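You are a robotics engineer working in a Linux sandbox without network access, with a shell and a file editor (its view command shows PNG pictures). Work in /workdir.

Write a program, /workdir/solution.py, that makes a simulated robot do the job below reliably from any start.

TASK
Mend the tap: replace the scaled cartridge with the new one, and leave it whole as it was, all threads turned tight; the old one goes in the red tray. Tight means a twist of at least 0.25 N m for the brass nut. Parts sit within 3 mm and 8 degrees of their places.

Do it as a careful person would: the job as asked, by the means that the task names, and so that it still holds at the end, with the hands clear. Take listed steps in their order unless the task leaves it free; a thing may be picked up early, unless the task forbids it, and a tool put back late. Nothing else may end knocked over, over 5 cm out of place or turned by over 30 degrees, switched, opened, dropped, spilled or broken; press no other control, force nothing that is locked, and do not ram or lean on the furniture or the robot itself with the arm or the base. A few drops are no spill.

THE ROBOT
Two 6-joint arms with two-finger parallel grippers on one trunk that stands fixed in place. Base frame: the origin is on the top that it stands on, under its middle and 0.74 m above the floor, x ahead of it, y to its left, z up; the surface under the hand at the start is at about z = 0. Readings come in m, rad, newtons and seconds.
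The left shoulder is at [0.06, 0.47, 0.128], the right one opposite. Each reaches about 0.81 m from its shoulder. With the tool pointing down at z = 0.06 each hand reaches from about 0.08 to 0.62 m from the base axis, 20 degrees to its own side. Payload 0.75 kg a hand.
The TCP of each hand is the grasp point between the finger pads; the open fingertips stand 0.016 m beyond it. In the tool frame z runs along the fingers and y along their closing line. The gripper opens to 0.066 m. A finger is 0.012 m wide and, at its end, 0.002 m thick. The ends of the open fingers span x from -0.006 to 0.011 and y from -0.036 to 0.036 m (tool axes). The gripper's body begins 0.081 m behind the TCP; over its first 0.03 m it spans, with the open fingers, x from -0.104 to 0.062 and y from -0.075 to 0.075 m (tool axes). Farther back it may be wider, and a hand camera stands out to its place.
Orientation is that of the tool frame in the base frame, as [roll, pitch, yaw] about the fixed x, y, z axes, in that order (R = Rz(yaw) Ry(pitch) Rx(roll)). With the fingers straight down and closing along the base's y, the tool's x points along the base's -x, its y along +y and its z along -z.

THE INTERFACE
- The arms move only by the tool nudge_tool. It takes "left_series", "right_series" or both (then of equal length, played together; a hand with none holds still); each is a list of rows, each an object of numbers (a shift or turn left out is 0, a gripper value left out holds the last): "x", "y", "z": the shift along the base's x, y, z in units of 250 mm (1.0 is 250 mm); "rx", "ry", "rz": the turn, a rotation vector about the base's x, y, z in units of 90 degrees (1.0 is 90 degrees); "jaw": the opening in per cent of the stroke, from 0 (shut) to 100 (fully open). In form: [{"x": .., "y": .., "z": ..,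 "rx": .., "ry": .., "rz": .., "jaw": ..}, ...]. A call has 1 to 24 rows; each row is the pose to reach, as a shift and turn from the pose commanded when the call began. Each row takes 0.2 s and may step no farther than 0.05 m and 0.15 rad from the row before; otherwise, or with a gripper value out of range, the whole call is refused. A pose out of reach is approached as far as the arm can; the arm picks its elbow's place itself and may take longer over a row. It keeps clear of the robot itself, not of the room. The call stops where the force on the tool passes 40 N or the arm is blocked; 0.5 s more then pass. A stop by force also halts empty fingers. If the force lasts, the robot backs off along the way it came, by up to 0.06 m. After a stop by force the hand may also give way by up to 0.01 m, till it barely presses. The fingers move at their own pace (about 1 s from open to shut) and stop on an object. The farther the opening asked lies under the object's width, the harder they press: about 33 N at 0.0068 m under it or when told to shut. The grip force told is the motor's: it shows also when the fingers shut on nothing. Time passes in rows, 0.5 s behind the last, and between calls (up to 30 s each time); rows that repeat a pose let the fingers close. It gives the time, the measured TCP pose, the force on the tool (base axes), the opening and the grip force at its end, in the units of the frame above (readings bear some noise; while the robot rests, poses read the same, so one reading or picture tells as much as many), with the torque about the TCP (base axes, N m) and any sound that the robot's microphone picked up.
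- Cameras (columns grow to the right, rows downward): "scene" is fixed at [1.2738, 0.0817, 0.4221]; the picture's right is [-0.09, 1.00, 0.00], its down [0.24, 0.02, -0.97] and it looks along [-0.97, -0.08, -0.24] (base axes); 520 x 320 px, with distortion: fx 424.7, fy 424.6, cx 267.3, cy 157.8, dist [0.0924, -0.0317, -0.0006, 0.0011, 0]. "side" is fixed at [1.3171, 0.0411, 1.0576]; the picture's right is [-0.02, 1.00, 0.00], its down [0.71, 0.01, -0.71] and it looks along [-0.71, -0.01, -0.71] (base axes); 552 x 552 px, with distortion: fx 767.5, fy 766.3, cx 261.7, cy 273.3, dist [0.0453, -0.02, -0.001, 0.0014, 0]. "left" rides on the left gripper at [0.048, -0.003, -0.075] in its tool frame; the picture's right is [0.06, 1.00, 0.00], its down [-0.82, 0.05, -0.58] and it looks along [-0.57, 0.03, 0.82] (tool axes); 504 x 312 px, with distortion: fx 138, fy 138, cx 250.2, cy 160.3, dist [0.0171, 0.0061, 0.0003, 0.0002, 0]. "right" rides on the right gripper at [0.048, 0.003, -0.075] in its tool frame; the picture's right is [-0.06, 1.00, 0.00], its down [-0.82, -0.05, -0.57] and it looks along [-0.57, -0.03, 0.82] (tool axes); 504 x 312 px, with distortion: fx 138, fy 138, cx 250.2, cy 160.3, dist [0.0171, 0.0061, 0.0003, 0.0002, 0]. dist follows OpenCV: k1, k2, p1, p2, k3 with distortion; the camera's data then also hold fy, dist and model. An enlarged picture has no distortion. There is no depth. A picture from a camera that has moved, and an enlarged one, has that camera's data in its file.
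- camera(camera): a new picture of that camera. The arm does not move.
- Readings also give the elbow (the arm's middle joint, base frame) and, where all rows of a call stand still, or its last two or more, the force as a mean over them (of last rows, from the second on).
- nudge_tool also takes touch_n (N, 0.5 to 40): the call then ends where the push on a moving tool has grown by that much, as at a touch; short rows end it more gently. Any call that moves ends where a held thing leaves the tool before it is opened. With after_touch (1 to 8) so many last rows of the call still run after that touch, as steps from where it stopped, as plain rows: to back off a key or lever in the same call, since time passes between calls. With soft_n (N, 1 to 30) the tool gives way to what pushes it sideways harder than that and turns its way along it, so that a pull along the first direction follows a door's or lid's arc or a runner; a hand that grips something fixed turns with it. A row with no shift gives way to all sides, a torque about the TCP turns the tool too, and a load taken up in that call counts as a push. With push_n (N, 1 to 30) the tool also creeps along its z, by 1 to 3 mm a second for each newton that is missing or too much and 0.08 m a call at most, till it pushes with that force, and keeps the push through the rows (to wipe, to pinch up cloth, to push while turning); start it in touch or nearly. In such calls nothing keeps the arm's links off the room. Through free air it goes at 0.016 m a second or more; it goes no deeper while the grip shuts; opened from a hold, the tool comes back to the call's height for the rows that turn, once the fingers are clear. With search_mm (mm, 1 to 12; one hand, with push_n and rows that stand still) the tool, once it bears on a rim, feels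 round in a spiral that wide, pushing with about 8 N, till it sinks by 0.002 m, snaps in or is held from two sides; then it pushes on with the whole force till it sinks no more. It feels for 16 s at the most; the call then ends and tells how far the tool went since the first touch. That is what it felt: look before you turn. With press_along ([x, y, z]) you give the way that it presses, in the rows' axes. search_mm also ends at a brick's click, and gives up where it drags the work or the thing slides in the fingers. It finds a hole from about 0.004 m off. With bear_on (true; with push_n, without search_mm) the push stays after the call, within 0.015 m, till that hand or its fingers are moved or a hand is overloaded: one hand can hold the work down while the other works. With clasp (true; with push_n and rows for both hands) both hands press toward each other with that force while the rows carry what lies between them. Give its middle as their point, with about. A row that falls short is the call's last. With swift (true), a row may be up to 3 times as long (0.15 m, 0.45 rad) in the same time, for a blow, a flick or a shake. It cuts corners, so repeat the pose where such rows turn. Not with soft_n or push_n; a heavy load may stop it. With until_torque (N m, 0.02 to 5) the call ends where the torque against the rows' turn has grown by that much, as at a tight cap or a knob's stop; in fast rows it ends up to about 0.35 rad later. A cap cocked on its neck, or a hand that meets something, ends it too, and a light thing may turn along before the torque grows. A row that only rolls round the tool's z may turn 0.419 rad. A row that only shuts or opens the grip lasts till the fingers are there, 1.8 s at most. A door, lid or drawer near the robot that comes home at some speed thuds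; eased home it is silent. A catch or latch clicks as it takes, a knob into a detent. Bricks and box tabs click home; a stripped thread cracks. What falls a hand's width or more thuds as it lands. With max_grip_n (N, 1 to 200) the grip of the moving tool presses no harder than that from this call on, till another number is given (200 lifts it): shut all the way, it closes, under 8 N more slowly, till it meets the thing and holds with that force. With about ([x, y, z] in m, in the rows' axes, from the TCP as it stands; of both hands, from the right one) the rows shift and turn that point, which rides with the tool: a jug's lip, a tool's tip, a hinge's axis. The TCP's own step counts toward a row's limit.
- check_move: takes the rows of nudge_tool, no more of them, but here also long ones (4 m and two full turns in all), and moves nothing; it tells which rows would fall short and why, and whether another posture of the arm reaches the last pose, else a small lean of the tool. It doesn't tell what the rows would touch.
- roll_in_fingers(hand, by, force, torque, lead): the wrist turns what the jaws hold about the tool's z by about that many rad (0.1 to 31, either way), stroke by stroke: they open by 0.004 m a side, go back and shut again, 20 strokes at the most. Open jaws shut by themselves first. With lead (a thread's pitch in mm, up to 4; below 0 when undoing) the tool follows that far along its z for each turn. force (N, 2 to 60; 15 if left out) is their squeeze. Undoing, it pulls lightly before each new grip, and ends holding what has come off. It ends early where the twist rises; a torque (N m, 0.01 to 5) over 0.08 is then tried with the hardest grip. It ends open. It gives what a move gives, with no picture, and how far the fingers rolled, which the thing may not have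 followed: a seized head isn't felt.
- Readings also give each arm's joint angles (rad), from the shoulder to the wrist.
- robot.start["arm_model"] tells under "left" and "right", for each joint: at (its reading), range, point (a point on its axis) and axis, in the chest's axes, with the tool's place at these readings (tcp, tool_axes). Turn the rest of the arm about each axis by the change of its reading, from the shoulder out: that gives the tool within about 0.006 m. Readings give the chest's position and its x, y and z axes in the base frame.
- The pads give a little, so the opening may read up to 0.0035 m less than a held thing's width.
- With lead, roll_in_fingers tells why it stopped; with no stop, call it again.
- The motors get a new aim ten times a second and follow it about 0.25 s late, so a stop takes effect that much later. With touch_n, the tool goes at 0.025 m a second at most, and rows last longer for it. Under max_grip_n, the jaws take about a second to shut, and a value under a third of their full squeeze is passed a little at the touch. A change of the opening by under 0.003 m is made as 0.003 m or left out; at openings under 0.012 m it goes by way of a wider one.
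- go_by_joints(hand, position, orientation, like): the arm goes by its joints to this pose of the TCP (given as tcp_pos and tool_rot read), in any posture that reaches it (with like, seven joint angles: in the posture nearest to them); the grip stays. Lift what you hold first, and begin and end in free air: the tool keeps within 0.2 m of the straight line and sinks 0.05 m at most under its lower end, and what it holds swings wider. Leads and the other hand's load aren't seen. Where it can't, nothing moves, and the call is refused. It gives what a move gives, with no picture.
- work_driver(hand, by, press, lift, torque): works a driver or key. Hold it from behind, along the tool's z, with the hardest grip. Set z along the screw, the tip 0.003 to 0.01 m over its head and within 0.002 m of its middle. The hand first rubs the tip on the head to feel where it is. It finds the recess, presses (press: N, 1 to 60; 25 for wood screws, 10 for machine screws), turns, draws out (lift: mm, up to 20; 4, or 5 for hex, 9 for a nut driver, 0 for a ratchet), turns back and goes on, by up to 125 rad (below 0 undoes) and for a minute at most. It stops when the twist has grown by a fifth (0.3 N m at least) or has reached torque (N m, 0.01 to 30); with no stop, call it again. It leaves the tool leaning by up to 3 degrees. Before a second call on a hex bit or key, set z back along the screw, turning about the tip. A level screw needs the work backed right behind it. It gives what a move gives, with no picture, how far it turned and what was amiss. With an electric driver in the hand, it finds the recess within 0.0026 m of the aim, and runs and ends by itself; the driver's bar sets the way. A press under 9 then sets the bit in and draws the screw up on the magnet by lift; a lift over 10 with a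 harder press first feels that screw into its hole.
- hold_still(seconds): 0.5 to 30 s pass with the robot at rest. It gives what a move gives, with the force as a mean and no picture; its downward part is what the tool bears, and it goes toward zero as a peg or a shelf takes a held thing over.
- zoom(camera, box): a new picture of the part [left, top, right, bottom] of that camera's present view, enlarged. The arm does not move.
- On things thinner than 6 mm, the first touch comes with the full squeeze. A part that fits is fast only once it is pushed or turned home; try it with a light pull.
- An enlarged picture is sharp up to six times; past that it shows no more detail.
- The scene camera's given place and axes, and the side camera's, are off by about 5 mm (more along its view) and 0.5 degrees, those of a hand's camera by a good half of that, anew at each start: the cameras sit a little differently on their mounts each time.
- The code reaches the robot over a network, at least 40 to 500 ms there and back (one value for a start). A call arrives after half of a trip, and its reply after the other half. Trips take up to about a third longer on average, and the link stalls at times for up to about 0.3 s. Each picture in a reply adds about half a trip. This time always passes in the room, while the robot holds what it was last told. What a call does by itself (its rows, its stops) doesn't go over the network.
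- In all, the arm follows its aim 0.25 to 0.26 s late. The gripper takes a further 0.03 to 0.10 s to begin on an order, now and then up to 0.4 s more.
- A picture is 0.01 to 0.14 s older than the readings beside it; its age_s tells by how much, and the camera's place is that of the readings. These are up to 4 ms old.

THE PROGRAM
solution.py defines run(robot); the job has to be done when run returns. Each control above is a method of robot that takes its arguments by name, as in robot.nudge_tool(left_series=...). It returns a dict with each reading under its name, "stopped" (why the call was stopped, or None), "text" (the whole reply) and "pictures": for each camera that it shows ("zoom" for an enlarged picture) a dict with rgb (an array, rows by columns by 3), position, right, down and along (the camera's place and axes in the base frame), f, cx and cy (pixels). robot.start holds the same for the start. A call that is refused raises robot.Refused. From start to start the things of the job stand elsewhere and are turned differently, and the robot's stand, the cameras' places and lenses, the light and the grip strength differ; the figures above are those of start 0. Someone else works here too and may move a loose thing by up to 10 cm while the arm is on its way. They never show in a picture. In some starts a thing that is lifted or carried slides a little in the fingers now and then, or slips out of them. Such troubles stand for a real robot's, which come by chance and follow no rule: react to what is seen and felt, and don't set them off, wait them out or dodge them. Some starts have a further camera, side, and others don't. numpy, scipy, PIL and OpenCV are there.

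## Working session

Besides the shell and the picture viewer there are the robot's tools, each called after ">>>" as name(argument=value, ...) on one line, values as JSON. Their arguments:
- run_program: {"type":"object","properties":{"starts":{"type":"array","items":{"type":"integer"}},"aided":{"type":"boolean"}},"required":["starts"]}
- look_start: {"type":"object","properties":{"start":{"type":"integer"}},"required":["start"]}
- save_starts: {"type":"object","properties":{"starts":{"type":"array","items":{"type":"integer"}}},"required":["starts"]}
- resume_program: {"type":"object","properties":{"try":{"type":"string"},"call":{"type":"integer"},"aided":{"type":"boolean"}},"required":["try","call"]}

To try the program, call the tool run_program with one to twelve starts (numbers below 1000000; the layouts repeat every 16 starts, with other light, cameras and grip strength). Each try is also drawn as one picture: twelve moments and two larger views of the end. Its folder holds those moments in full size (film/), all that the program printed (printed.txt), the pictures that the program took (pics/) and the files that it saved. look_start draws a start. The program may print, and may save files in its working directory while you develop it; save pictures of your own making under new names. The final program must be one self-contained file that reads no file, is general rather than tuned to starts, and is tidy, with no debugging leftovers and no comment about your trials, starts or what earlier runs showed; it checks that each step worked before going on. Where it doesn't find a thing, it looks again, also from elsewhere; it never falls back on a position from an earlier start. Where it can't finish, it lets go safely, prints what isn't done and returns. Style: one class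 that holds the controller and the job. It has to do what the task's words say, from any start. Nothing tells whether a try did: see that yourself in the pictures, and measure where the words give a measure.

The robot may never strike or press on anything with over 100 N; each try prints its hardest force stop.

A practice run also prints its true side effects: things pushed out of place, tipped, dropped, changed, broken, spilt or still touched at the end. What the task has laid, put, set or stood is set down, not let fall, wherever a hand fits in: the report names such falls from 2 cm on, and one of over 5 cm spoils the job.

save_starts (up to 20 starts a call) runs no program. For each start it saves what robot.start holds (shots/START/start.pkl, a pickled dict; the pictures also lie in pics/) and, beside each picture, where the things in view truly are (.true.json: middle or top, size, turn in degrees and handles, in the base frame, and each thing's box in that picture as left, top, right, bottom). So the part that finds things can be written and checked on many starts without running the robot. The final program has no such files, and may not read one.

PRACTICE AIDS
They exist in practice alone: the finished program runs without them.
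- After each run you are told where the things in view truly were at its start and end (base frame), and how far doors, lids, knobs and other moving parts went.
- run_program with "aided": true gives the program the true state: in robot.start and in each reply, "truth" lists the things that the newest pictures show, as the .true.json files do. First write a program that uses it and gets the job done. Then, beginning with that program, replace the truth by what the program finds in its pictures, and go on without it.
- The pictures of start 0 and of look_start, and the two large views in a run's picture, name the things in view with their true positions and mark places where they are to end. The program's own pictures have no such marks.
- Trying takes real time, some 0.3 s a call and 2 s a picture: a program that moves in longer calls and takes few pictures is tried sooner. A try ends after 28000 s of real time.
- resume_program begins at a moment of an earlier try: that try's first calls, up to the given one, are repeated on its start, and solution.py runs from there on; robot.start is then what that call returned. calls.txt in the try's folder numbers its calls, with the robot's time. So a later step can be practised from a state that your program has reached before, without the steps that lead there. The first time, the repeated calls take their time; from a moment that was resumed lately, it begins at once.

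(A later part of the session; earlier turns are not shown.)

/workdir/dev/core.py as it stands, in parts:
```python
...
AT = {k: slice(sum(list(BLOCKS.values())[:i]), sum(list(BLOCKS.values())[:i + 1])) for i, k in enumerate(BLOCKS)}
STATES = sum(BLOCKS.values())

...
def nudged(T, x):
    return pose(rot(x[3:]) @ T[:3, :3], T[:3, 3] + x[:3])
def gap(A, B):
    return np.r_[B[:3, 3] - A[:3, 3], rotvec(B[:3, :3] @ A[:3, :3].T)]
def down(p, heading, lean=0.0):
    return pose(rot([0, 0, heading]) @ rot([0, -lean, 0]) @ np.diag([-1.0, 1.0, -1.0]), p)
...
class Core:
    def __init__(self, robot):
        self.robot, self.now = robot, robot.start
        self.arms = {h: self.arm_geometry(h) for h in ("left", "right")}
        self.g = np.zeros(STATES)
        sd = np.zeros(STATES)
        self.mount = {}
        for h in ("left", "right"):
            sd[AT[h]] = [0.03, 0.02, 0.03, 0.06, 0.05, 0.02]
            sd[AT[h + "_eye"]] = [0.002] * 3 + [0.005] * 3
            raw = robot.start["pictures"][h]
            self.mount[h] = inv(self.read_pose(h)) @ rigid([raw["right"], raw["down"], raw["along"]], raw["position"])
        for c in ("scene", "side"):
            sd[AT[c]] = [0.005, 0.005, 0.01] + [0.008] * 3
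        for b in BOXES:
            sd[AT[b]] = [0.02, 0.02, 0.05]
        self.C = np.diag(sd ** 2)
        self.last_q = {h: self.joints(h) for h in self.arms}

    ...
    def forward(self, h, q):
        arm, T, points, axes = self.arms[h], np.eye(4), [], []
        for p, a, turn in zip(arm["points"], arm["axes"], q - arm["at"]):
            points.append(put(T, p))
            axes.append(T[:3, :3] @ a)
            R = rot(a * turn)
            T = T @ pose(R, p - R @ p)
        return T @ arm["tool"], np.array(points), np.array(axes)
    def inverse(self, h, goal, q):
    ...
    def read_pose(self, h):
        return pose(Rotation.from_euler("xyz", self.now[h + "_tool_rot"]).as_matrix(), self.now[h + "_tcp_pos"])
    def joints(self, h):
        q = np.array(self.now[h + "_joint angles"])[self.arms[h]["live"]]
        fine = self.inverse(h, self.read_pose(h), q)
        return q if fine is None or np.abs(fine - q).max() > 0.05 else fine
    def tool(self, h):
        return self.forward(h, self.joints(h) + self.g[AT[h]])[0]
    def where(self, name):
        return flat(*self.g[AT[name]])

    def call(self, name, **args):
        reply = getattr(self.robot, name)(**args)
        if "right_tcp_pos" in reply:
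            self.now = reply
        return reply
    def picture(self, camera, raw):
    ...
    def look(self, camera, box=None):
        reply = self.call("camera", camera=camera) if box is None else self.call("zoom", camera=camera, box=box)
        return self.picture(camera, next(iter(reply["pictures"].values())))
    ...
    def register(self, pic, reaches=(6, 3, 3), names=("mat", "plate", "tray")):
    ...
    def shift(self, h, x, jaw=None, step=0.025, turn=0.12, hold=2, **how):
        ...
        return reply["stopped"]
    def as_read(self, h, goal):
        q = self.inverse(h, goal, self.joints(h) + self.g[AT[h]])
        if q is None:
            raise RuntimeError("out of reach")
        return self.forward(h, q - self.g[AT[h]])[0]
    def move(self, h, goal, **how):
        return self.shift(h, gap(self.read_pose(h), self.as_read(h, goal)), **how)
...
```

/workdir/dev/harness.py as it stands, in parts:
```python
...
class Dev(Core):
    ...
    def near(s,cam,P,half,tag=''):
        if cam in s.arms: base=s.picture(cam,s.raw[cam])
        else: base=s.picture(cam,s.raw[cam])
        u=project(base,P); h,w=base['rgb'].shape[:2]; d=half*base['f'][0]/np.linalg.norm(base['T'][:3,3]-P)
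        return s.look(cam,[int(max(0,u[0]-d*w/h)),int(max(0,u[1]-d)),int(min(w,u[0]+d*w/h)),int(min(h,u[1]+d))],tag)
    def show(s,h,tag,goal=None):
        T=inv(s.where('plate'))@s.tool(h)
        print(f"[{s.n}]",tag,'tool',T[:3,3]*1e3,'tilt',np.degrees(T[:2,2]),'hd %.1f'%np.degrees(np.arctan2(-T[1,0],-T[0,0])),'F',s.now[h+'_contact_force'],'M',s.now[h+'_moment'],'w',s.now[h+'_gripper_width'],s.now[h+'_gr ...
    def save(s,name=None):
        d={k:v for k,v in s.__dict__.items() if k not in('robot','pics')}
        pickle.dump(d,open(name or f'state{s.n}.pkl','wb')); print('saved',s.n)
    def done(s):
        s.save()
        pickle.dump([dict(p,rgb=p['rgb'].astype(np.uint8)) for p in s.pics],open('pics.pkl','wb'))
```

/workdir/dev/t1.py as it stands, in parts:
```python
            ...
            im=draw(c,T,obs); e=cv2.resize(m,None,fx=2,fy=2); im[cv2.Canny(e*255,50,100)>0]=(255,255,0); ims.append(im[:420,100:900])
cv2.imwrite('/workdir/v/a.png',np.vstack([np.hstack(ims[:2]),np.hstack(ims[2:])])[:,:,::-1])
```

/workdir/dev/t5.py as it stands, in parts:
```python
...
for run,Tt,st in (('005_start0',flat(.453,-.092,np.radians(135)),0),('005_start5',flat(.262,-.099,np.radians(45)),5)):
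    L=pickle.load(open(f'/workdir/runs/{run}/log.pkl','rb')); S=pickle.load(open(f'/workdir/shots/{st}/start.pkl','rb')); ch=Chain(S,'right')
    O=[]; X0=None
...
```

>>> resume_program(try="runs/006_start0", call=27, aided=true)

```text
start 0: the program ran to its end; ended at 144 s after 60 calls; force stops 0; side effects: basin mixer leaflet is still touched; picture: runs/007_start0/film.png
truly, at the start (base frame, m): new cartridge middle [0.331, 0.107, 0.039], turned 154.0 degrees; cover dome middle [0.453, -0.092, 0.104], turned 135.0 degrees; tap lever middle [0.427, -0.066, 0.14], turned 135.0 degrees; red tray top [0.559, -0.233, 0.012], turned 135.0 degrees; tap leaflet middle [0.196, -0.208, 0.133], turned 148.0 degrees; tap body middle [0.433, -0.072, 0.054], turned 135.0 degrees; blue work mat middle [0.445, -0.078, 0.004], turned 135.0 degrees; red tray middle [0.559, -0.233, 0.018], turned 135.0 degrees
truly, at the end (base frame, m): new cartridge middle [0.331, 0.107, 0.039], turned 154.0 degrees; cover dome middle [0.453, -0.092, 0.104], turned 135.0 degrees; tap lever middle [0.427, -0.066, 0.14], turned 135.0 degrees; red tray top [0.559, -0.233, 0.012], turned 135.0 degrees; red tray middle [0.559, -0.233, 0.018], turned 135.0 degrees; tap body middle [0.433, -0.072, 0.054], turned 135.0 degrees; blue work mat middle [0.445, -0.078, 0.004], turned 135.0 degrees; tap leaflet middle [0.197, -0.207, 0.133], turned 148.0 degrees; green draining board middle [0.349, -0.265, -0.138], turned 45.0 degrees
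0.4 -0.1] [-4.9 -0.1 -1.6]
z 0 [-0.9 -0.6  3.   0.2 -0.4 -0. ] [-4.4 -0.1 -1.9]
u 2 [ 1.  -0.8 11.2  0.3 -1.1 -0.2] [-6.7 -0.1 -1.5]
u 4 [ 3.9 -0.7 12.6  0.3 -1.3 -0.1] [-6.5 -0.1 -1.7]
u 6 [ 4.8 -0.8 12.6  0.3 -1.3 -0. ] [-7.4  0.  -2. ]
u 8 [ 7.5 -0.8 12.6  0.3 -1.3  0. ] [-7.5 -0.6 -2.2]
u 6 [ 7.5 -0.8 12.5  0.3 -1.3  0. ] [ 1.7 -0.   1.5]
u 4 [ 4.4 -0.8  1.6  0.2 -0.2 -0.1] [5.6 0.  1.3]
u 2 [ 2.1 -0.6 -4.8  0.2  0.5  0. ] [ 7.6 -0.1  1.3]
u 0 [ 0.7 -0.7 -7.1  0.3  0.7 -0.1] [ 8.4 -0.2  1.1]
u -2 [-1.2 -0.6 -6.4  0.3  0.7 -0.1] [8.5 0.2 1.1]
u -4 [-3.4 -0.6 -6.2  0.3  0.7 -0.1] [8.2 0.2 1. ]
u -6 [-5.  -0.6 -6.   0.3  0.7 -0. ] [8.1 0.8 1. ]
u -8 [-7.4 -0.7 -5.9  0.3  0.6 -0.1] [7.7 0.1 1. ]
u -6 [-6.9 -0.7 -4.3  0.3  0.5 -0.1] [-1.2 -0.3 -1.6]
u -4 [-5.4 -0.6  0.4  0.3 -0.1 -0.1] [-3.5  0.  -2. ]
u -2 [-3.2 -0.6  5.9  0.2 -0.7 -0.1] [-5.1 -0.1 -1.7]
u 0 [-0.8 -0.7 12.1  0.3 -1.4 -0.1] [-7.3  0.1 -1.8]
v 2 [-0.6 -0.5 12.3  0.3 -1.4 -0.1] [-6.  -0.3 -1.9]
v 4 [-0.4  1.7 12.7  0.3 -1.4 -0.1] [-5.9 -0.4 -1.7]
v 6 [-0.8  4.1 12.7  0.3 -1.3 -0.1] [-6.3 -0.6 -1.6]
v 8 [ 0.   5.7 12.6  0.2 -1.3 -0.1] [-6.5 -0.5 -1.4]
v 6 [ 0.3  5.7 12.1  0.2 -1.3 -0. ] [ 1.2 -0.   0.9]
v 4 [ 0.1  4.2 11.7  0.2 -1.2 -0.2] [0.3 0.  0.8]
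v 2 [ 0.   2.8 11.6  0.2 -1.2 -0.2] [-0.5 -0.   0.4]
v 0 [ 0.1  0.6 11.5  0.2 -1.2 -0.1] [0.1 0.1 0.6]
v -2 [ 0.1 -1.1 11.2  0.2 -1.2 -0.1] [-2.1 -0.1 -0.3]
v -4 [-0.1 -3.2 10.9  0.2 -1.2 -0.1] [-1.   0.3  0.1]
v -6 [-0.1 -5.2 11.   0.2 -1.1 -0.1] [-1.8  0.4 -0.1]
v -8 [ 0.3 -7.3 11.   0.2 -1.1 -0.1] [-4.4  0.1 -1. ]
v -6 [ 0.4 -7.4 11.   0.2 -1.1 -0.1] [-0.   0.   0.5]
v -4 [ 0.2 -6.2 10.8  0.2 -1.1 -0.1] [-2.2 -0.4 -0.5]
v -2 [ 0.6 -4.  10.7  0.2 -1.1 -0.1] [-1.9 -0.1 -0.3]
v 0 [ 0.3 -2.4 10.6  0.2 -1.1 -0.1] [-2.1 -0.4 -0.3]
130 [-0.5 -2.1 19.5  0.3 -1.1 -0. ] [0.569, 0.721, 0.0, 0.77, -0.061, 1.62, -0.01] None [] t: 134.2
140 [ 0.6 -1.9 31.8  0.2 -1.3  0. ] [0.569, 0.73, 0.0, 0.712, -0.061, 1.665, -0.01] None [] t: 135.8
150 [ 0.4 -2.  42.2  0.2 -1.4  0.2] [0.569, 0.737, 0.0, 0.665, -0.061, 1.703, -0.012] None [] t: 137.4
160 [-0.3 -2.  52.5  0.1 -1.3  0.4] [0.569, 0.749, 0.0, 0.607, -0.061, 1.749, -0.016] None [] t: 138.9
170 [ 0.4 -1.8 61.9  0.2 -1.3  0.6] [0.569, 0.775, 0.0, 0.524, -0.061, 1.805, -0.019] None [] t: 140.5
180 [ 0.4 -1.6 74.3  0.1 -1.5  0.8] [0.569, 0.817, 0.0, 0.403, -0.063, 1.881, -0.023] None [] t: 142.1
190 [ -3.6  -0.6 105.9  -0.1  -4.    1.3] [0.574, 0.843, 0.0, 0.236, -0.068, 1.977, -0.028] None [] t: 143.6
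saved 87
```

```bash
cd /workdir; ls runs; cat $(ls -d runs/* | tail -1)/printed.txt
```

```text
002_start0
004_start0
005_start0
005_start5
006_start0
007_start0
first [ 0.4 -1.1  8.7  0.2 -0.8 -0.1]
hold [ 0.2 -1.   8.4  0.2 -0.8 -0.1] [2.95, 2.07, 1.41]
hold [ 0.1 -1.   8.1  0.2 -0.8 -0.1] [2.52, 1.47, 0.94]
hold [ 0.1 -1.3  7.8  0.3 -0.7 -0.1] [2.07, 1.38, 0.91]
z 2 [-0.  -1.3  7.8  0.3 -0.7 -0.1] [-2.2  0.  -0.6]
z 4 [-0.7 -1.  10.3  0.2 -0.6 -0.1] [-5.1 -0.4 -1.5]
z 6 [-0.3 -1.  12.9  0.2 -0.7 -0.1] [-5.7 -0.7 -2.2]
z 8 [-0.6 -1.1 14.9  0.2 -0.7 -0.1] [-5.1 -0.1 -2. ]
z 6 [-0.4 -1.1 15.1  0.2 -0.8 -0.2] [-2.9 -0.2 -0.6]
z 4 [ 0.6 -1.  15.   0.3 -1.  -0.1] [0.9 0.  0.7]
z 2 [ 0.1 -1.   9.7  0.2 -0.7 -0.1] [ 3.5 -0.3  1.3]
z 0 [ 0.4 -0.8  9.   0.3 -0.9 -0.1] [ 3.9 -0.4  1.8]
z -2 [ 0.2 -1.   5.2  0.3 -0.7 -0.1] [3.1 0.  1.4]
z -4 [ 0.6 -1.   3.9  0.3 -0.8 -0.1] [3.6 0.4 1.3]
z -6 [ 0.1 -0.7  0.7  0.3 -0.7 -0.1] [2.9 0.1 0.9]
z -8 [ 0.4 -0.7 -0.5  0.3 -0.7 -0.2] [ 4.1 -0.3  1.6]
z -6 [ 0.3 -0.6 -0.5  0.3 -0.7 -0.2] [-0.7 -0.3 -0.2]
z -4 [-0.8 -0.8 -0.3  0.2 -0.4 -0.1] [-4.5 -0.5 -1.8]
z -2 [-1.  -0.7  1.   0.2 -0.4 -0.1] [-4.9 -0.1 -1.6]
z 0 [-0.9 -0.6  3.   0.2 -0.4 -0. ] [-4.4 -0.1 -1.9]
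u 2 [ 1.  -0.8 11.2  0.3 -1.1 -0.2] [-6.7 -0.1 -1.5]
u 4 [ 3.9 -0.7 12.6  0.3 -1.3 -0.1] [-6.5 -0.1 -1.7]
u 6 [ 4.8 -0.8 12.6  0.3 -1.3 -0. ] [-7.4  0.  -2. ]
u 8 [ 7.5 -0.8 12.6  0.3 -1.3  0. ] [-7.5 -0.6 -2.2]
u 6 [ 7.5 -0.8 12.5  0.3 -1.3  0. ] [ 1.7 -0.   1.5]
u 4 [ 4.4 -0.8  1.6  0.2 -0.2 -0.1] [5.6 0.  1.3]
u 2 [ 2.1 -0.6 -4.8  0.2  0.5  0. ] [ 7.6 -0.1  1.3]
u 0 [ 0.7 -0.7 -7.1  0.3  0.7 -0.1] [ 8.4 -0.2  1.1]
u -2 [-1.2 -0.6 -6.4  0.3  0.7 -0.1] [8.5 0.2 1.1]
u -4 [-3.4 -0.6 -6.2  0.3  0.7 -0.1] [8.2 0.2 1. ]
u -6 [-5.  -0.6 -6.   0.3  0.7 -0. ] [8.1 0.8 1. ]
u -8 [-7.4 -0.7 -5.9  0.3  0.6 -0.1] [7.7 0.1 1. ]
u -6 [-6.9 -0.7 -4.3  0.3  0.5 -0.1] [-1.2 -0.3 -1.6]
u -4 [-5.4 -0.6  0.4  0.3 -0.1 -0.1] [-3.5  0.  -2. ]
u -2 [-3.2 -0.6  5.9  0.2 -0.7 -0.1] [-5.1 -0.1 -1.7]
u 0 [-0.8 -0.7 12.1  0.3 -1.4 -0.1] [-7.3  0.1 -1.8]
v 2 [-0.6 -0.5 12.3  0.3 -1.4 -0.1] [-6.  -0.3 -1.9]
v 4 [-0.4  1.7 12.7  0.3 -1.4 -0.1] [-5.9 -0.4 -1.7]
v 6 [-0.8  4.1 12.7  0.3 -1.3 -0.1] [-6.3 -0.6 -1.6]
v 8 [ 0.   5.7 12.6  0.2 -1.3 -0.1] [-6.5 -0.5 -1.4]
v 6 [ 0.3  5.7 12.1  0.2 -1.3 -0. ] [ 1.2 -0.   0.9]
v 4 [ 0.1  4.2 11.7  0.2 -1.2 -0.2] [0.3 0.  0.8]
v 2 [ 0.   2.8 11.6  0.2 -1.2 -0.2] [-0.5 -0.   0.4]
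v 0 [ 0.1  0.6 11.5  0.2 -1.2 -0.1] [0.1 0.1 0.6]
v -2 [ 0.1 -1.1 11.2  0.2 -1.2 -0.1] [-2.1 -0.1 -0.3]
v -4 [-0.1 -3.2 10.9  0.2 -1.2 -0.1] [-1.   0.3  0.1]
v -6 [-0.1 -5.2 11.   0.2 -1.1 -0.1] [-1.8  0.4 -0.1]
v -8 [ 0.3 -7.3 11.   0.2 -1.1 -0.1] [-4.4  0.1 -1. ]
v -6 [ 0.4 -7.4 11.   0.2 -1.1 -0.1] [-0.   0.   0.5]
v -4 [ 0.2 -6.2 10.8  0.2 -1.1 -0.1] [-2.2 -0.4 -0.5]
v -2 [ 0.6 -4.  10.7  0.2 -1.1 -0.1] [-1.9 -0.1 -0.3]
v 0 [ 0.3 -2.4 10.6  0.2 -1.1 -0.1] [-2.1 -0.4 -0.3]
130 [-0.5 -2.1 19.5  0.3 -1.1 -0. ] [0.569, 0.721, 0.0, 0.77, -0.061, 1.62, -0.01] None [] t: 134.2
140 [ 0.6 -1.9 31.8  0.2 -1.3  0. ] [0.569, 0.73, 0.0, 0.712, -0.061, 1.665, -0.01] None [] t: 135.8
150 [ 0.4 -2.  42.2  0.2 -1.4  0.2] [0.569, 0.737, 0.0, 0.665, -0.061, 1.703, -0.012] None [] t: 137.4
160 [-0.3 -2.  52.5  0.1 -1.3  0.4] [0.569, 0.749, 0.0, 0.607, -0.061, 1.749, -0.016] None [] t: 138.9
170 [ 0.4 -1.8 61.9  0.2 -1.3  0.6] [0.569, 0.775, 0.0, 0.524, -0.061, 1.805, -0.019] None [] t: 140.5
180 [ 0.4 -1.6 74.3  0.1 -1.5  0.8] [0.569, 0.817, 0.0, 0.403, -0.063, 1.881, -0.023] None [] t: 142.1
190 [ -3.6  -0.6 105.9  -0.1  -4.    1.3] [0.574, 0.843, 0.0, 0.236, -0.068, 1.977, -0.028] None [] t: 143.6
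saved 87
```

```bash
cd /workdir; cat > solution.py <<'E'
import sys; sys.path.insert(0,'/workdir/dev')
from harness import *
def run(robot):
    b=Dev(robot); h='right'; D=[]
    S=np.array([.06,-.47,0]); cmd=b.read_pose(h); qc=b.joints(h); rng=np.random.default_rng(0)
    def go(G,tag,**k):
        nonlocal cmd,qc
        b.shift(h,gap(cmd,G),**k); cmd=G; qc=b.inverse(h,G,qc)
        D.append((tag,qc,b.joints(h),b.now[h+'_contact_force'],b.now[h+'_moment'],b.now['t']))
    go(cmd,'start')
    for r,z in ((.545,.125),(.42,.125),(.5,.04)):
        hd=.55; u=np.array([np.cos(hd),np.sin(hd),0])
        go(down(S+u*min(r,.5)+[0,0,.2],hd),'via')
        go(down(S+u*r+[0,0,z],hd),'base'); q0=qc.copy()
        for s in [.5,1,.75,.5,.25,0,-.25,-.5,-1,-.75,-.5,-.25,0,.25,.5,1,0]:
            go(b.forward(h,q0+s*np.array([.01,.03,.03,.03,.03,.03]))[0],'s%.2f'%s)
    pickle.dump(D,open('D.pkl','wb'))
E
```

```text
(no output)
```

>>> run_program(starts=[5,6,21], aided=true)

```text
start 5: the program ran to its end; ended at 97 s after 58 calls; force stops 0; side effects: none; picture: runs/008_start5/film.png
truly, at the start (base frame, m): new cartridge middle [0.356, 0.052, 0.039], turned 97.0 degrees; cover dome middle [0.262, -0.099, 0.104], turned 45.0 degrees; tap lever middle [0.287, -0.073, 0.14], turned 45.0 degrees; red tray top [0.12, -0.205, 0.012], turned 45.0 degrees; folded t-shirt middle [0.361, 0.675, 0.036], turned 46.0 degrees; folded t-shirt middle [0.365, 0.667, 0.015], turned 44.0 degrees; pile board middle [0.366, 0.666, 0.003], turned 45.0 degrees; tap leaflet middle [0.226, 0.195, 0.133], turned 49.0 degrees; tap body middle [0.281, -0.079, 0.054], turned 45.0 degrees; red tray middle [0.12, -0.205, 0.018], turned 45.0 degrees; blue work mat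 middle [0.276, -0.092, 0.004], turned 45.0 degrees
truly, at the end (base frame, m): new cartridge middle [0.356, 0.052, 0.039], turned 97.0 degrees; cover dome middle [0.262, -0.099, 0.104], turned 45.0 degrees; tap lever middle [0.287, -0.073, 0.14], turned 45.0 degrees; red tray top [0.12, -0.205, 0.012], turned 45.0 degrees; blue work mat middle [0.276, -0.092, 0.004], turned 45.0 degrees; tap body middle [0.281, -0.079, 0.054], turned 45.0 degrees; folded t-shirt middle [0.361, 0.675, 0.036], turned 46.0 degrees; folded t-shirt middle [0.365, 0.667, 0.015], turned 44.0 degrees; red tray middle [0.12, -0.205, 0.018], turned 45.0 degrees; pile board middle [0.366, 0.666, 0.003], turned 45.0 degrees; tap leaflet middle [0.226, 0.195, 0.133], turned 49.0 degrees

start 6: the program ran to its end; ended at 75 s after 58 calls; force stops 0; side effects: none; picture: runs/008_start6/film.png
truly, at the start (base frame, m): new cartridge middle [0.426, 0.055, 0.039], turned 103.0 degrees; cover dome middle [0.262, -0.099, 0.104], turned 45.0 degrees; tap lever middle [0.287, -0.073, 0.14], turned 45.0 degrees; red tray top [0.12, -0.205, 0.012], turned 45.0 degrees; tap body middle [0.281, -0.079, 0.054], turned 45.0 degrees; blue work mat middle [0.276, -0.092, 0.004], turned 45.0 degrees; red tray middle [0.12, -0.205, 0.018], turned 45.0 degrees; folded t-shirt middle [0.361, 0.675, 0.036], turned 46.0 degrees; folded t-shirt middle [0.365, 0.667, 0.015], turned 44.0 degrees; pile board middle [0.366, 0.666, 0.003], turned 45.0 degrees; tap leaflet middle [0.21, 0.204, 0.133], turned 36.0 degrees; drawer front middle [0.298, -0.205, -0.107], turned -45.0 degrees; siphon cap middle [0.269, -0.105, -0.122], turned -45.0 degrees
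truly, at the end (base frame, m): new cartridge middle [0.426, 0.055, 0.039], turned 103.0 degrees; cover dome middle [0.262, -0.099, 0.104], turned 45.0 degrees; tap lever middle [0.287, -0.073, 0.14], turned 45.0 degrees; red tray top [0.12, -0.205, 0.012], turned 45.0 degrees; drawer front middle [0.298, -0.205, -0.107], turned -45.0 degrees; blue work mat middle [0.276, -0.092, 0.004], turned 45.0 degrees; tap body middle [0.281, -0.079, 0.054], turned 45.0 degrees; siphon cap middle [0.269, -0.105, -0.122], turned -45.0 degrees; folded t-shirt middle [0.361, 0.675, 0.036], turned 46.0 degrees; folded t-shirt middle [0.365, 0.667, 0.015], turned 44.0 degrees; red tray middle [0.12, -0.205, 0.018], turned 45.0 degrees; pile board middle [0.366, 0.666, 0.003], turned 45.0 degrees; face disc middle [0.351, -0.17, -0.31], turned -45.0 degrees; tap leaflet middle [0.21, 0.204, 0.133], turned 36.0 degrees; wiring cover middle [0.283, -0.071, -0.309], turned -45.0 degrees; dust filter middle [0.255, -0.261, -0.318], turned -45.0 degrees

start 21: the program ran to its end; ended at 88 s after 58 calls; force stops 0; side effects: none; picture: runs/008_start21/film.png
truly, at the start (base frame, m): new cartridge middle [0.356, 0.052, 0.039], turned 97.0 degrees; cover dome middle [0.262, -0.099, 0.104], turned 45.0 degrees; tap lever middle [0.287, -0.073, 0.14], turned 45.0 degrees; red tray top [0.12, -0.205, 0.012], turned 45.0 degrees; folded t-shirt middle [0.361, 0.675, 0.036], turned 46.0 degrees; tap body middle [0.281, -0.079, 0.054], turned 45.0 degrees; folded t-shirt middle [0.365, 0.667, 0.015], turned 44.0 degrees; pile board middle [0.366, 0.666, 0.003], turned 45.0 degrees; red tray middle [0.12, -0.205, 0.018], turned 45.0 degrees; blue work mat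 middle [0.276, -0.092, 0.004], turned 45.0 degrees; tap leaflet middle [0.226, 0.195, 0.133], turned 49.0 degrees
truly, at the end (base frame, m): new cartridge middle [0.356, 0.052, 0.039], turned 97.0 degrees; cover dome middle [0.262, -0.099, 0.104], turned 45.0 degrees; tap lever middle [0.287, -0.073, 0.14], turned 45.0 degrees; red tray top [0.12, -0.205, 0.012], turned 45.0 degrees; blue work mat middle [0.276, -0.092, 0.004], turned 45.0 degrees; tap body middle [0.281, -0.079, 0.054], turned 45.0 degrees; folded t-shirt middle [0.361, 0.675, 0.036], turned 46.0 degrees; folded t-shirt middle [0.365, 0.667, 0.015], turned 44.0 degrees; red tray middle [0.12, -0.205, 0.018], turned 45.0 degrees; pile board middle [0.366, 0.666, 0.003], turned 45.0 degrees; tap leaflet middle [0.226, 0.195, 0.133], turned 49.0 degrees
```

```bash
cd /workdir; python3 - <<'E'
import pickle,numpy as np,glob
np.set_printoptions(precision=1,suppress=True,linewidth=190,formatter={'float':lambda x:'%5.1f'%x})
Ds=[pickle.load(open(f,'rb')) for f in sorted(glob.glob('runs/008*/D.pkl'))]
for r in zip(*Ds):
    print(r[0][0].ljust(7),*[(d[1]-d[2])*1e3 for d in r],np.array(r[0][3]))
E
```

```text
start   [  0.3  -1.1   1.5  -1.2  -2.0   0.0] [  0.5   0.5  -0.6   0.0   0.0   0.5] [ -0.0   0.6  -1.0  -0.0   0.4  -0.0] [ -0.3  -0.9   0.1]
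via     [  3.0  12.2 -27.5  -8.7  15.4  -1.5] [  3.4   3.4 -10.4  -5.6   5.0  -0.8] [  1.7  18.4 -38.6  -8.7  16.3  -3.9] [ -4.3  -2.3  -2.2]
base    [  4.4  19.4 -43.6  -8.6  15.2   0.8] [  0.5  17.5 -39.5  -4.6   9.0  -0.1] [  2.7  19.7 -49.4  -8.6  17.8  -3.0] [ -3.0  -1.3   0.2]
s0.50   [  6.4  17.5 -32.9  -5.7  22.5  11.2] [  3.2  13.9 -27.0  -5.0  18.3   4.9] [  7.5  19.9 -37.9 -11.1  19.2   4.0] [  0.7   0.6   1.2]
s1.00   [  5.5  17.8 -26.9  -8.2  22.9   8.1] [  2.8  19.0 -33.8  -4.4  25.6   6.7] [  8.6  21.8 -38.0 -10.5  21.1   6.9] [  0.4   0.9   0.6]
s0.75   [  3.5   8.5 -31.8 -10.7  11.5   1.2] [  1.0  11.7 -41.8  -9.0  16.3  -2.0] [  5.3  13.2 -44.7 -15.4  15.6   5.8] [ -3.8  -1.7   0.0]
s0.50   [  2.6   0.9 -33.4 -13.5   5.8   1.6] [ -1.2   4.4 -33.3  -5.6   9.2  -1.7] [  3.2   6.3 -46.5 -15.7  14.7  -0.7] [ -3.3  -1.6  -1.6]
s0.25   [  1.6  -3.2 -27.7 -10.2   8.5   5.3] [ -1.7  -2.0 -38.7  -8.4   7.3   2.2] [  2.3  -1.0 -36.4 -13.4  10.0   0.9] [ -1.1   0.5   1.1]
s0.00   [  0.1 -10.5 -17.1  -8.6   1.6  -0.7] [ -0.7  -8.9 -33.4 -10.6  14.4  -1.5] [  2.1  -6.2 -44.3 -13.5  15.4   3.3] [ -2.9  -1.3  -1.2]
s-0.25  [  1.3 -17.8 -20.6  -9.0   3.8   2.8] [ -3.6 -14.5 -26.5  -3.9   8.5  -8.9] [  1.7 -15.1 -21.8 -16.1   7.3  -2.0] [ -1.1  -0.9  -0.8]
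s-0.50  [  0.1 -24.3 -27.4 -13.4   6.7  -3.2] [ -3.2 -20.2 -22.7  -6.5   6.9  -4.4] [  1.5 -23.0 -27.4 -18.5   3.4   2.0] [  1.0  -0.8  -0.4]
s-1.00  [  2.6 -27.0 -37.9 -15.5  11.4   0.2] [ -1.1 -26.7 -28.9  -4.5  11.3  -4.4] [  2.8 -30.1 -23.1 -13.7   6.7   0.6] [  0.2   0.7  -1.9]
s-0.75  [  3.0 -18.3 -26.7  -7.9  12.9   6.8] [  1.9 -19.7 -23.7  -4.1  18.4   5.6] [  4.2 -20.4 -23.4 -10.8   9.7   7.0] [ -1.5  -0.7  -2.0]
s-0.50  [  4.7 -13.0 -28.1  -6.8  15.3   5.4] [  0.3 -12.6 -17.1   0.1  17.9  -0.9] [  6.6 -13.3 -29.2 -11.8  18.6   5.2] [  4.0   2.9   0.6]
s-0.25  [  6.1  -4.0 -23.6  -8.3  17.1  11.6] [  1.5  -3.1 -19.2  -1.0  10.9   5.2] [  7.3  -7.4 -20.7 -11.1  10.6   3.8] [ -1.0  -0.9   0.1]
s0.00   [  5.5   2.2 -25.4  -7.6  18.1   6.9] [  2.0   1.3 -24.7  -3.6  14.4   1.5] [  7.2   0.9 -17.7  -7.5   9.7   8.5] [  2.4   0.8   1.3]
s0.25   [  7.1  10.8 -26.7 -10.1  19.5   6.1] [  2.8  11.2 -29.7  -4.1  17.1   7.0] [  8.7   9.5 -26.0 -12.1   8.0   7.3] [  1.0   0.3   1.4]
s0.50   [  3.7  11.7 -28.5  -5.8  17.9   9.4] [  5.2  12.1 -20.1  -8.0  17.2   4.7] [  8.1  15.8 -28.7 -12.8  14.0  11.3] [  1.6   0.2   1.1]
s1.00   [  4.8  12.9 -27.3  -6.8  17.2   3.3] [  3.0  18.2 -35.6  -1.7  23.2   4.0] [  5.3   9.7 -17.6  -6.5   7.6   8.4] [  1.7  -0.4   1.1]
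s0.00   [  1.5 -13.8 -24.8 -12.6  -0.4   0.5] [  0.7 -11.9 -41.4  -8.4  18.3   4.1] [  3.1 -20.4 -28.6 -17.4   2.0   3.9] [ -2.5  -0.6   0.2]
via     [  2.1 -29.9   2.3  -8.6   1.6   1.0] [  1.9 -23.1  -4.9  -8.5   9.9   5.8] [  6.4 -21.6  -3.1 -17.4   1.6   8.5] [  3.6   2.7   0.6]
base    [  2.6   7.0  -0.8  -8.9  -6.2   3.5] [  1.8  14.9 -10.6  -8.9   2.6   5.8] [ 14.2   5.4   2.0 -16.1  -6.8  20.0] [  0.4   1.1   1.4]
s0.50   [  7.0   8.2  -2.7  -8.7   6.6  12.7] [  1.4  17.0  -8.4  -1.7   8.6   1.4] [ 14.2   5.9   4.1  -8.6   0.1  13.7] [ -0.6   0.4   0.2]
s1.00   [  6.5  12.8  -5.4  -8.2   8.6   7.5] [ -0.6  17.1  -9.0   1.7   9.8  -2.0] [ 13.2  11.1  -7.2  -9.7   4.8  16.4] [  0.6  -0.7   1.1]
s0.75   [  4.3   4.1 -11.7  -8.2  -1.2   2.4] [  0.9   8.5 -15.8  -8.0   0.4   4.0] [ 11.3   3.3 -14.6 -14.3  -2.9  17.8] [ -3.0  -1.4  -0.6]
s0.50   [  3.6  -3.4 -14.9 -13.4  -3.4   8.3] [ -1.2   1.0 -17.6  -6.6  -3.0  -0.2] [ 10.3  -4.4 -21.4 -15.5   0.1  10.5] [ -2.1  -0.6  -0.5]
s0.25   [  2.6 -10.4 -20.3 -12.0   1.2   8.2] [  1.9  -7.0 -15.7 -11.0  -3.7   6.2] [  7.9 -11.4 -20.6 -16.1   2.5  10.6] [ -0.4   0.0  -0.5]
s0.00   [  4.3 -17.4 -18.0  -8.7   3.4  10.3] [ -1.1 -12.9 -19.4  -3.7  -2.6   1.5] [  6.4 -18.4 -20.4 -18.1  -1.3   8.7] [ -1.0   0.1  -2.4]
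s-0.25  [  3.6 -18.4 -26.8 -11.1   3.7   2.2] [ -2.3 -19.0 -19.9  -3.7   2.5  -5.8] [  4.5 -25.2 -15.5 -14.0  -6.9   7.8] [  0.6   0.9  -0.7]
s-0.50  [  3.8 -22.2 -21.2 -11.2  -3.6   5.4] [  3.2 -20.4 -21.0  -8.2   0.5   2.8] [  9.5 -25.0 -12.2 -18.6 -10.9  14.1] [  0.2   1.5  -1.1]
s-1.00  [  3.7 -23.1 -19.4 -13.6  -1.8   8.5] [  1.6 -22.8 -18.2  -9.4  -3.2   5.1] [  9.3 -25.0 -12.4 -18.7  -9.1   8.6] [  0.4   0.6  -1.3]
s-0.75  [  5.3 -14.3 -12.5  -5.8   6.8   8.0] [  2.0 -15.4  -9.5  -2.4   5.0   1.7] [ 10.7 -17.9  -3.7 -11.2  -2.5  17.0] [  1.9   0.2  -1.1]
s-0.50  [  7.6  -6.3  -8.9  -9.1   9.3   8.5] [  5.1  -7.0 -10.5  -9.0   7.6   9.0] [ 12.0  -8.0  -6.9 -16.4   2.9  13.9] [  1.4   0.8   0.4]
s-0.25  [  5.7   1.1 -12.3  -9.4  11.6   4.8] [  7.0   0.1  -6.6  -8.5   8.0   8.9] [ 11.5  -2.0  -6.2 -11.6   4.7  13.2] [ -0.1  -0.1   0.7]
s0.00   [  5.8   8.0  -6.1  -6.0  10.1  13.0] [  1.8   8.8 -13.7  -1.7  11.0   1.9] [  9.3   6.4  -6.2 -11.0   2.7   8.9] [  0.8   0.2   1.2]
s0.25   [  5.4  10.5  -6.7  -8.7   7.7  11.3] [  2.2  14.8 -12.5  -6.7   6.3   3.6] [ 11.3  12.4  -6.7 -12.8   7.7  16.3] [  0.1   0.1   1.1]
s0.50   [  7.5  10.8  -7.9 -10.8   9.3  11.8] [  5.4  17.4 -10.3  -3.6   9.2   5.9] [  8.6  10.7  -5.7 -14.9   0.1  13.7] [ -1.0   0.2   0.7]
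s1.00   [  6.5  12.4  -8.6  -9.5   8.2   5.8] [  3.3  17.9 -11.3  -0.3  10.3   0.5] [  7.9  10.8  -2.1 -10.2   3.2   9.2] [  0.1   0.2   1.2]
s0.00   [  2.7 -16.2 -15.0 -13.0  -5.8   5.7] [ -0.6 -12.8 -17.6  -4.8  -4.7  -0.8] [  4.8 -19.1 -15.5 -15.9  -3.6  10.5] [  0.9  -0.6  -1.4]
via     [  3.5  13.7 -29.1  -8.7  12.4   1.9] [  1.6   3.4  -8.1  -5.6   4.7  -0.6] [  6.0   3.2 -12.2 -15.7   1.9   8.4] [ -4.7  -2.8  -2.6]
base    [  2.6   7.3 -10.4  -9.1   1.1   3.4] [  1.7  17.0 -20.1  -6.0   7.1   2.4] [  6.8   7.7  -5.5 -14.4  -2.3  10.3] [  0.0   0.2   1.4]
s0.50   [  5.6  14.9 -21.0  -7.3  20.2  13.9] [  5.2  14.8 -20.8  -7.3  21.1  12.6] [  9.4  12.8 -13.9 -14.8  13.3  12.1] [  0.3   0.0   1.2]
s1.00   [  5.6  12.4 -16.4  -6.0  19.8  11.3] [  4.1  15.8 -26.8  -2.4  21.8   3.7] [  8.6  13.4 -19.9  -9.7   6.5  10.0] [  0.7  -0.7   1.0]
s0.75   [  4.4   2.3 -21.3  -9.5   9.0  12.6] [  0.7   7.9 -32.3  -4.3  12.6  -1.7] [  5.7   5.9 -28.2 -14.6   3.5   6.3] [ -1.4  -0.9   1.6]
s0.50   [  4.0  -4.6 -27.2 -12.6   9.2   4.0] [  0.1   0.7 -27.8 -10.5   8.5   1.3] [  3.2  -0.9 -29.4 -14.8   3.7   3.7] [ -2.3  -1.2  -0.7]
s0.25   [  2.0 -10.1 -23.3  -9.8   4.1   0.5] [ -1.1  -6.4 -27.1  -4.5   2.1  -1.4] [  4.1  -9.1 -28.8 -17.1   1.5   6.9] [ -1.6   0.0  -0.4]
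s0.00   [  4.0 -19.0 -21.5 -13.4  12.4   7.3] [ -0.5 -13.1 -22.8  -6.0   2.9   1.2] [  2.7 -15.9 -27.8 -14.4  -0.3   6.3] [  1.5   1.2  -0.5]
s-0.25  [  2.9 -25.3 -17.2 -11.0   3.9  10.7] [ -2.1 -19.6 -26.3  -6.7   7.4  -0.8] [  1.4 -22.5 -32.1 -16.4   4.0   6.2] [  1.4   1.1  -0.5]
s-0.50  [  3.0 -30.0 -22.8 -11.0   0.9   3.1] [ -1.7 -25.5 -25.9  -7.9   3.5  -0.7] [  0.5 -25.4 -32.1 -14.2   7.6   5.8] [  0.6   1.0  -1.4]
s-1.00  [  3.9 -32.3 -20.5 -15.0   3.4   7.9] [  1.2 -28.4 -26.0  -7.5   5.3   4.3] [  1.1 -27.9 -29.9 -14.7   3.4   6.0] [  1.0   1.6  -0.9]
s-0.75  [  6.3 -23.0 -16.4  -7.3  16.3   6.1] [  3.7 -21.6 -17.6  -7.2  12.2   7.5] [  5.8 -19.7 -22.0 -14.7  11.5  13.5] [  3.6   3.0  -1.2]
s-0.50  [  7.8 -16.7 -13.4  -9.9  13.2  14.5] [  2.3 -11.7 -19.4  -2.3  18.4   5.2] [  7.9 -10.9 -17.2 -14.2  11.2  15.2] [  3.1   2.4  -0.3]
s-0.25  [  5.8  -8.5 -22.2  -9.5  22.1  10.1] [  2.4  -5.6 -18.8  -3.8  15.9   4.7] [  7.0  -3.6 -15.2 -11.5   6.2  13.1] [  1.9   0.3  -1.3]
s0.00   [  6.9  -2.2 -16.0  -9.1  12.2   9.7] [  3.4   2.3 -17.9  -3.9  17.6   4.4] [  7.5   3.3 -10.5 -13.3   2.1  15.7] [  0.9   0.2  -0.1]
s0.25   [  5.1   5.1 -19.8 -11.4  18.3   9.4] [  4.9   9.3 -16.5  -6.0  17.7   7.3] [  5.9  11.2 -12.1  -9.1   7.4  13.2] [  0.4   0.7   0.4]
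s0.50   [  4.7  11.1 -20.3  -9.7  14.4   8.7] [  3.7  15.1 -17.4  -2.1  14.5   5.1] [  7.6  13.7 -16.1 -11.5  12.6  16.2] [  0.4  -0.5   1.1]
s1.00   [  3.5  12.8 -21.8  -6.8  16.1   5.3] [  1.3  14.5 -16.1  -1.3  15.5   2.3] [ 10.0  15.3 -18.7  -8.3  12.3  11.2] [ -0.8  -1.7   2.3]
s0.00   [  1.1 -14.6 -29.1 -13.3   7.7   7.3] [  0.1 -14.9 -29.2  -6.9  11.1   6.1] [  2.4 -16.5 -24.4 -13.3   3.8   8.6] [ -0.8  -0.4  -0.1]
```

```bash
cd /workdir/dev; python3 - <<'E'
s=open('core.py').read()
i=s.index('    def as_read(')
s=s[:i]+'''    def move(self, h, goal, jaw=None, step=0.025, turn=0.12, hold=2, **how):
        """Straight to a true pose; the command leads each joint by its friction's dead band."""
        start = self.tool(h)
        x = gap(start, goal)
        n = max(1, int(np.ceil(max(np.linalg.norm(x[:3]) / step, np.linalg.norm(x[3:]) / turn))))
        parts = int(np.ceil(n / (22 - hold)))
        for part in range(parts):
            aim = nudged(start, x * (part + 1) / parts)
            stop = self.follow(h, aim, int(np.ceil(n / parts)), jaw, hold, how)
            if stop:
                return stop
    def follow(self, h, goal, n, jaw, hold, how):
        start, offset, q0 = self.tool(h), self.g[AT[h]], self.joints(h)
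        x, q, lag = gap(start, goal), q0, self.lag[h]
        base, steps, leads = self.forward(h, q0 + lag)[0], [], []
        for i in range(1, n + 1):
            to = self.inverse(h, nudged(start, x * i / n), q + offset)
            if to is None:
                raise RuntimeError("out of reach")
            lag = np.clip(lag + (to - offset - q) * DEAD_BAND / 0.001, -DEAD_BAND, DEAD_BAND)
            q = to - offset
            steps.append(gap(base, self.forward(h, q + lag)[0]))
        if np.linalg.norm(steps[0][:3]) > 0.045 or np.linalg.norm(steps[0][3:]) > 0.14:
            steps.insert(0, steps[0] / 2)
        stop = self.call("nudge_tool", **{h + "_series": self.rows(steps + steps[-1:] * hold, jaw)}, **how)["stopped"]
        self.lag[h] = np.zeros(6) if stop else np.clip(q + lag - self.joints(h), -DEAD_BAND, DEAD_BAND)
        return stop
    def settle(self, h, goal, near=0.0006, high=0.0015, tries=5, **how):
        for i in range(tries):
            error = gap(self.tool(h), goal)
            if np.linalg.norm(error[:2]) < near and abs(error[2]) < high and np.linalg.norm(error[3:]) < 0.012:
                break
            stop = self.move(h, goal, **how)
            if self.verbose: print('      settle',gap(self.tool(h),goal)*1e3,self.lag[h]*1e3)
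            if stop:
                return stop
    verbose=False
'''
s=s.replace("STATES = sum","DEAD_BAND = np.array([0.002, 0.017, 0.004, 0.002, 0.004, 0.003])\nSTATES = sum").replace("        self.last_q = {h","        self.lag = {h: np.zeros(6) for h in self.arms}\n        self.last_q = {h")
open('core.py','w').write(s)
E
cat > ../solution.py <<'E'
import sys; sys.path.insert(0,'/workdir/dev')
from harness import *
def run(robot):
    b=Dev(robot); h='right'; b.raw=robot.start['pictures']; b.verbose=True
    try:
        for c in('scene','side'): b.register(b.picture(c,b.raw[c]),(14,7,4,3))
        c=b.where('plate')[:3,3]; yaw=b.g[AT['plate']][2]
        u=c-[.06,-.47,0]; hd=np.arctan2(u[1],u[0]); u/=np.linalg.norm(u); v=np.array([-u[1],u[0],0])
        b.move(h,down(c-.1*u+[0,0,.3],hd)); b.register(b.look(h),(25,14,7,4,3))
        for du,dv,z,dh,ln in [(-.06,0,.23,0,0),(-.03,0,.2,-1.2,0),(0,0,.21,0,.3),(-.03,0,.2,0,0),(-.03,0,.2,1.57,0)]:
            G=down(c+du*u+dv*v+[0,0,z],hd+dh,ln); print('goal'); b.settle(h,G)
            p=b.look(h); b.register(p,(10,5,3))
        print(np.degrees(b.g[AT[h]]),b.g[AT[h+'_eye']]*1e3)
        G=down(c+[0,0,.168],yaw); b.settle(h,G); b.show(h,'above'); b.register(b.look(h)); b.look(h,[180,100,320,190]); b.near('scene',c+[0,0,.14],.05)
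        b.save()
        G=down(c+[0,0,.137],yaw); b.settle(h,G); b.show(h,'at'); b.register(b.look(h)); b.look(h,[180,100,320,190]); b.near('scene',c+[0,0,.14],.05)
        b.shift(h,[0,0,0],jaw=0,hold=6); b.show(h,'grip'); b.near('scene',c+[0,0,.14],.05); b.save()
        for i in range(10):
            b.shift(h,[0,0,.004]); b.show(h,'pull%d'%i); print(b.truth['tap lever']['centre'])
        b.look(h); b.near('scene',c+[0,0,.14],.05); print(b.truth['tap lever'])
    finally: b.done()
E
cat > /workdir/vw.py <<'E'
import sys,glob,pickle,cv2,numpy as np
# vw.py run cols width [slice or indices]
run=sorted(glob.glob('/workdir/runs/'+sys.argv[1]+'*'))[-1]; P=pickle.load(open(run+'/pics.pkl','rb')); cols=int(sys.argv[2]); W=int(sys.argv[3])
idx=list(range(len(P)))
if len(sys.argv)>4: idx=eval('idx[%s]'%sys.argv[4]) if ':' in sys.argv[4] else [idx[int(a)] for a in sys.argv[4].split(',')]
ims=[]
for i in idx:
    im=P[i]['rgb']; s=W/im.shape[1]; im=cv2.resize(im,None,fx=s,fy=s,interpolation=cv2.INTER_CUBIC if s>1 else cv2.INTER_AREA)
    cv2.putText(im,f"{i} n{P[i]['n']} {P[i].get('tag','')}",(3,14),0,.5,(255,255,0),1); ims.append(im)
rows=[]
for k in range(0,len(ims),cols):
    r=ims[k:k+cols]; H=max(i.shape[0] for i in r); r=np.hstack([np.pad(i,((0,H-i.shape[0]),(0,0),(0,0))) for i in r]); rows.append(np.pad(r,((0,0),(0,max(0,W*cols-r.shape[1])),(0,0)))[:,:W*cols])
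cv2.imwrite('/workdir/v/a.png',np.vstack(rows)[:,:,::-1]); print(run,len(P))
E
```

```text
(no output)
```

>>> run_program(starts=[0], aided=true)

```text
start 0: the program ran to its end; ended at 89 s after 58 calls; force stops 0; side effects: tp lever is still touched; picture: runs/009_start0/film.png
truly, at the start (base frame, m): new cartridge middle [0.331, 0.107, 0.039], turned 154.0 degrees; cover dome middle [0.453, -0.092, 0.104], turned 135.0 degrees; tap lever middle [0.427, -0.066, 0.14], turned 135.0 degrees; red tray top [0.559, -0.233, 0.012], turned 135.0 degrees; tap leaflet middle [0.196, -0.208, 0.133], turned 148.0 degrees; tap body middle [0.433, -0.072, 0.054], turned 135.0 degrees; blue work mat middle [0.445, -0.078, 0.004], turned 135.0 degrees; red tray middle [0.559, -0.233, 0.018], turned 135.0 degrees
truly, at the end (base frame, m): new cartridge middle [0.331, 0.107, 0.039], turned 154.0 degrees; cover dome middle [0.452, -0.092, 0.104], turned 135.0 degrees; brass nut middle [0.452, -0.092, 0.102], turned 135.0 degrees; tap lever middle [0.427, -0.067, 0.183], turned 136.0 degrees; scaled cartridge middle [0.452, -0.092, 0.105], turned 135.0 degrees; red tray top [0.559, -0.234, 0.012], turned 135.0 degrees; tap body middle [0.433, -0.072, 0.054], turned 135.0 degrees; blue work mat middle [0.445, -0.078, 0.004], turned 135.0 degrees; red tray middle [0.559, -0.234, 0.018], turned 135.0 degrees; tap leaflet middle [0.196, -0.208, 0.133], turned 148.0 degrees; green draining board middle [0.349, -0.265, -0.138], turned 45.0 degrees
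settle [ 0.4 -1.3 -3.3 -8.6  0.5 -2.2] [  0.2 -17.    4.   -2.   -4.    3. ]
      settle [-0.2 -1.4  5.3 -2.4 -3.5  1.7] [ -0.  -17.   -4.   -2.    4.    0.3]
[33] above tool [  0.8  -0.8 162.7] tilt [0.2 0. ] hd -0.1 F [1.2, 1.4, -0.5] M [0.07, -0.04, 0.0] w 0.066 0.0  
saved 36
      settle [-0.6  0.4  3.   5.9 -0.8 -0.7] [ -0.6 -17.    3.8   1.8  -3.1  -2. ]
      settle [-0.   1.   2.3  8.2 -2.9  1.2] [ -0.7 -17.    3.3   2.   -3.4  -0. ]
      settle [ 0.1  0.6 -0.8  1.8  0.6  0.9] [ -0.7 -15.6   3.9   2.   -4.   -3. ]
      settle [ 0.5 -0.5 -0.2 -2.5 -2.2 -1.1] [-0.7  9.6  3.4 -1.3 -4.  -2.4]
      settle [ 0.4 -0.4  1.  -2.6 -2.2 -0.8] [-0.8 16.3 -0.7 -2.  -0.   0.3]
[41] at tool [  0.5   0.2 136. ] tilt [ 0.2 -0. ] hd 0.1 F [1.2, 1.0, 0.6] M [-0.01, 0.02, -0.04] w 0.066 0.0  
[45] grip tool [  0.5  -0.1 135.8] tilt [ 0.2 -0.1] hd 0.0 F [-0.5, 0.9, -0.7] M [-0.02, 0.17, -0.02] w 0.0453 32.8  
saved 46
[47] pull0 tool [  0.6   0.2 137.2] tilt [ 0.1 -0. ] hd 0.0 F [-0.8, -0.6, -1.9] M [0.03, -0.08, -0.02] w 0.0453 32.8  heard: pop
[0.426, -0.067, 0.141]
[48] pull1 tool [  0.7   1.5 141.7] tilt [0.2 0.2] hd -0.0 F [-4.4, -3.1, -3.0] M [0.04, -0.07, 0.0] w 0.0453 32.9  
[0.426, -0.068, 0.146]
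[49] pull2 tool [  0.4   1.  148.7] tilt [ 0.1 -0.1] hd 0.1 F [-5.3, -5.3, -3.1] M [0.05, -0.09, -0.01] w 0.0453 32.6  
[0.426, -0.067, 0.153]
[50] pull3 tool [  0.4   1.  154.4] tilt [ 0.1 -0.3] hd 0.2 F [-6.0, -5.7, -2.8] M [0.06, -0.09, -0.02] w 0.0453 33.0  
[0.426, -0.067, 0.158]
[51] pull4 tool [  0.3   0.8 158.5] tilt [ 0.1 -0.4] hd 0.2 F [-5.4, -5.9, -3.7] M [0.02, -0.08, 0.0] w 0.0453 33.1  
[0.426, -0.067, 0.163]
[52] pull5 tool [  0.1   1.3 162.8] tilt [ 0.1 -0.3] hd 0.3 F [-5.6, -6.1, -3.6] M [0.06, -0.11, 0.01] w 0.0453 32.4  
[0.426, -0.068, 0.167]
[53] pull6 tool [  0.1   0.6 166.4] tilt [ 0.1 -0.3] hd 0.4 F [-1.8, -2.5, -1.2] M [0.01, -0.03, -0.03] w 0.0453 33.0  
[0.427, -0.067, 0.17]
[54] pull7 tool [  0.1   0.7 170.2] tilt [ 0.1 -0.4] hd 0.4 F [-5.7, -6.3, -4.3] M [0.07, -0.06, 0.0] w 0.0453 32.4  
[0.426, -0.068, 0.174]
[55] pull8 tool [ -0.1   0.9 174.5] tilt [ 0.1 -0.3] hd 0.5 F [-5.6, -5.2, -3.0] M [0.06, -0.07, 0.0] w 0.0453 33.0  
[0.426, -0.068, 0.178]
[56] pull9 tool [ -0.1   0.1 178.7] tilt [ 0.1 -0.3] hd 0.6 F [-5.9, -5.7, -3.6] M [0.02, -0.09, 0.0] w 0.0453 32.8  
[0.427, -0.067, 0.183]
{'name': 'tap lever', 'centre': [0.427, -0.067, 0.183], 'size': [0.118, 0.046, 0.035], 'yaw': 136.0, 'tilt': 0, 'foot_top_z': [0.165, 0.2]}
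saved 58
```

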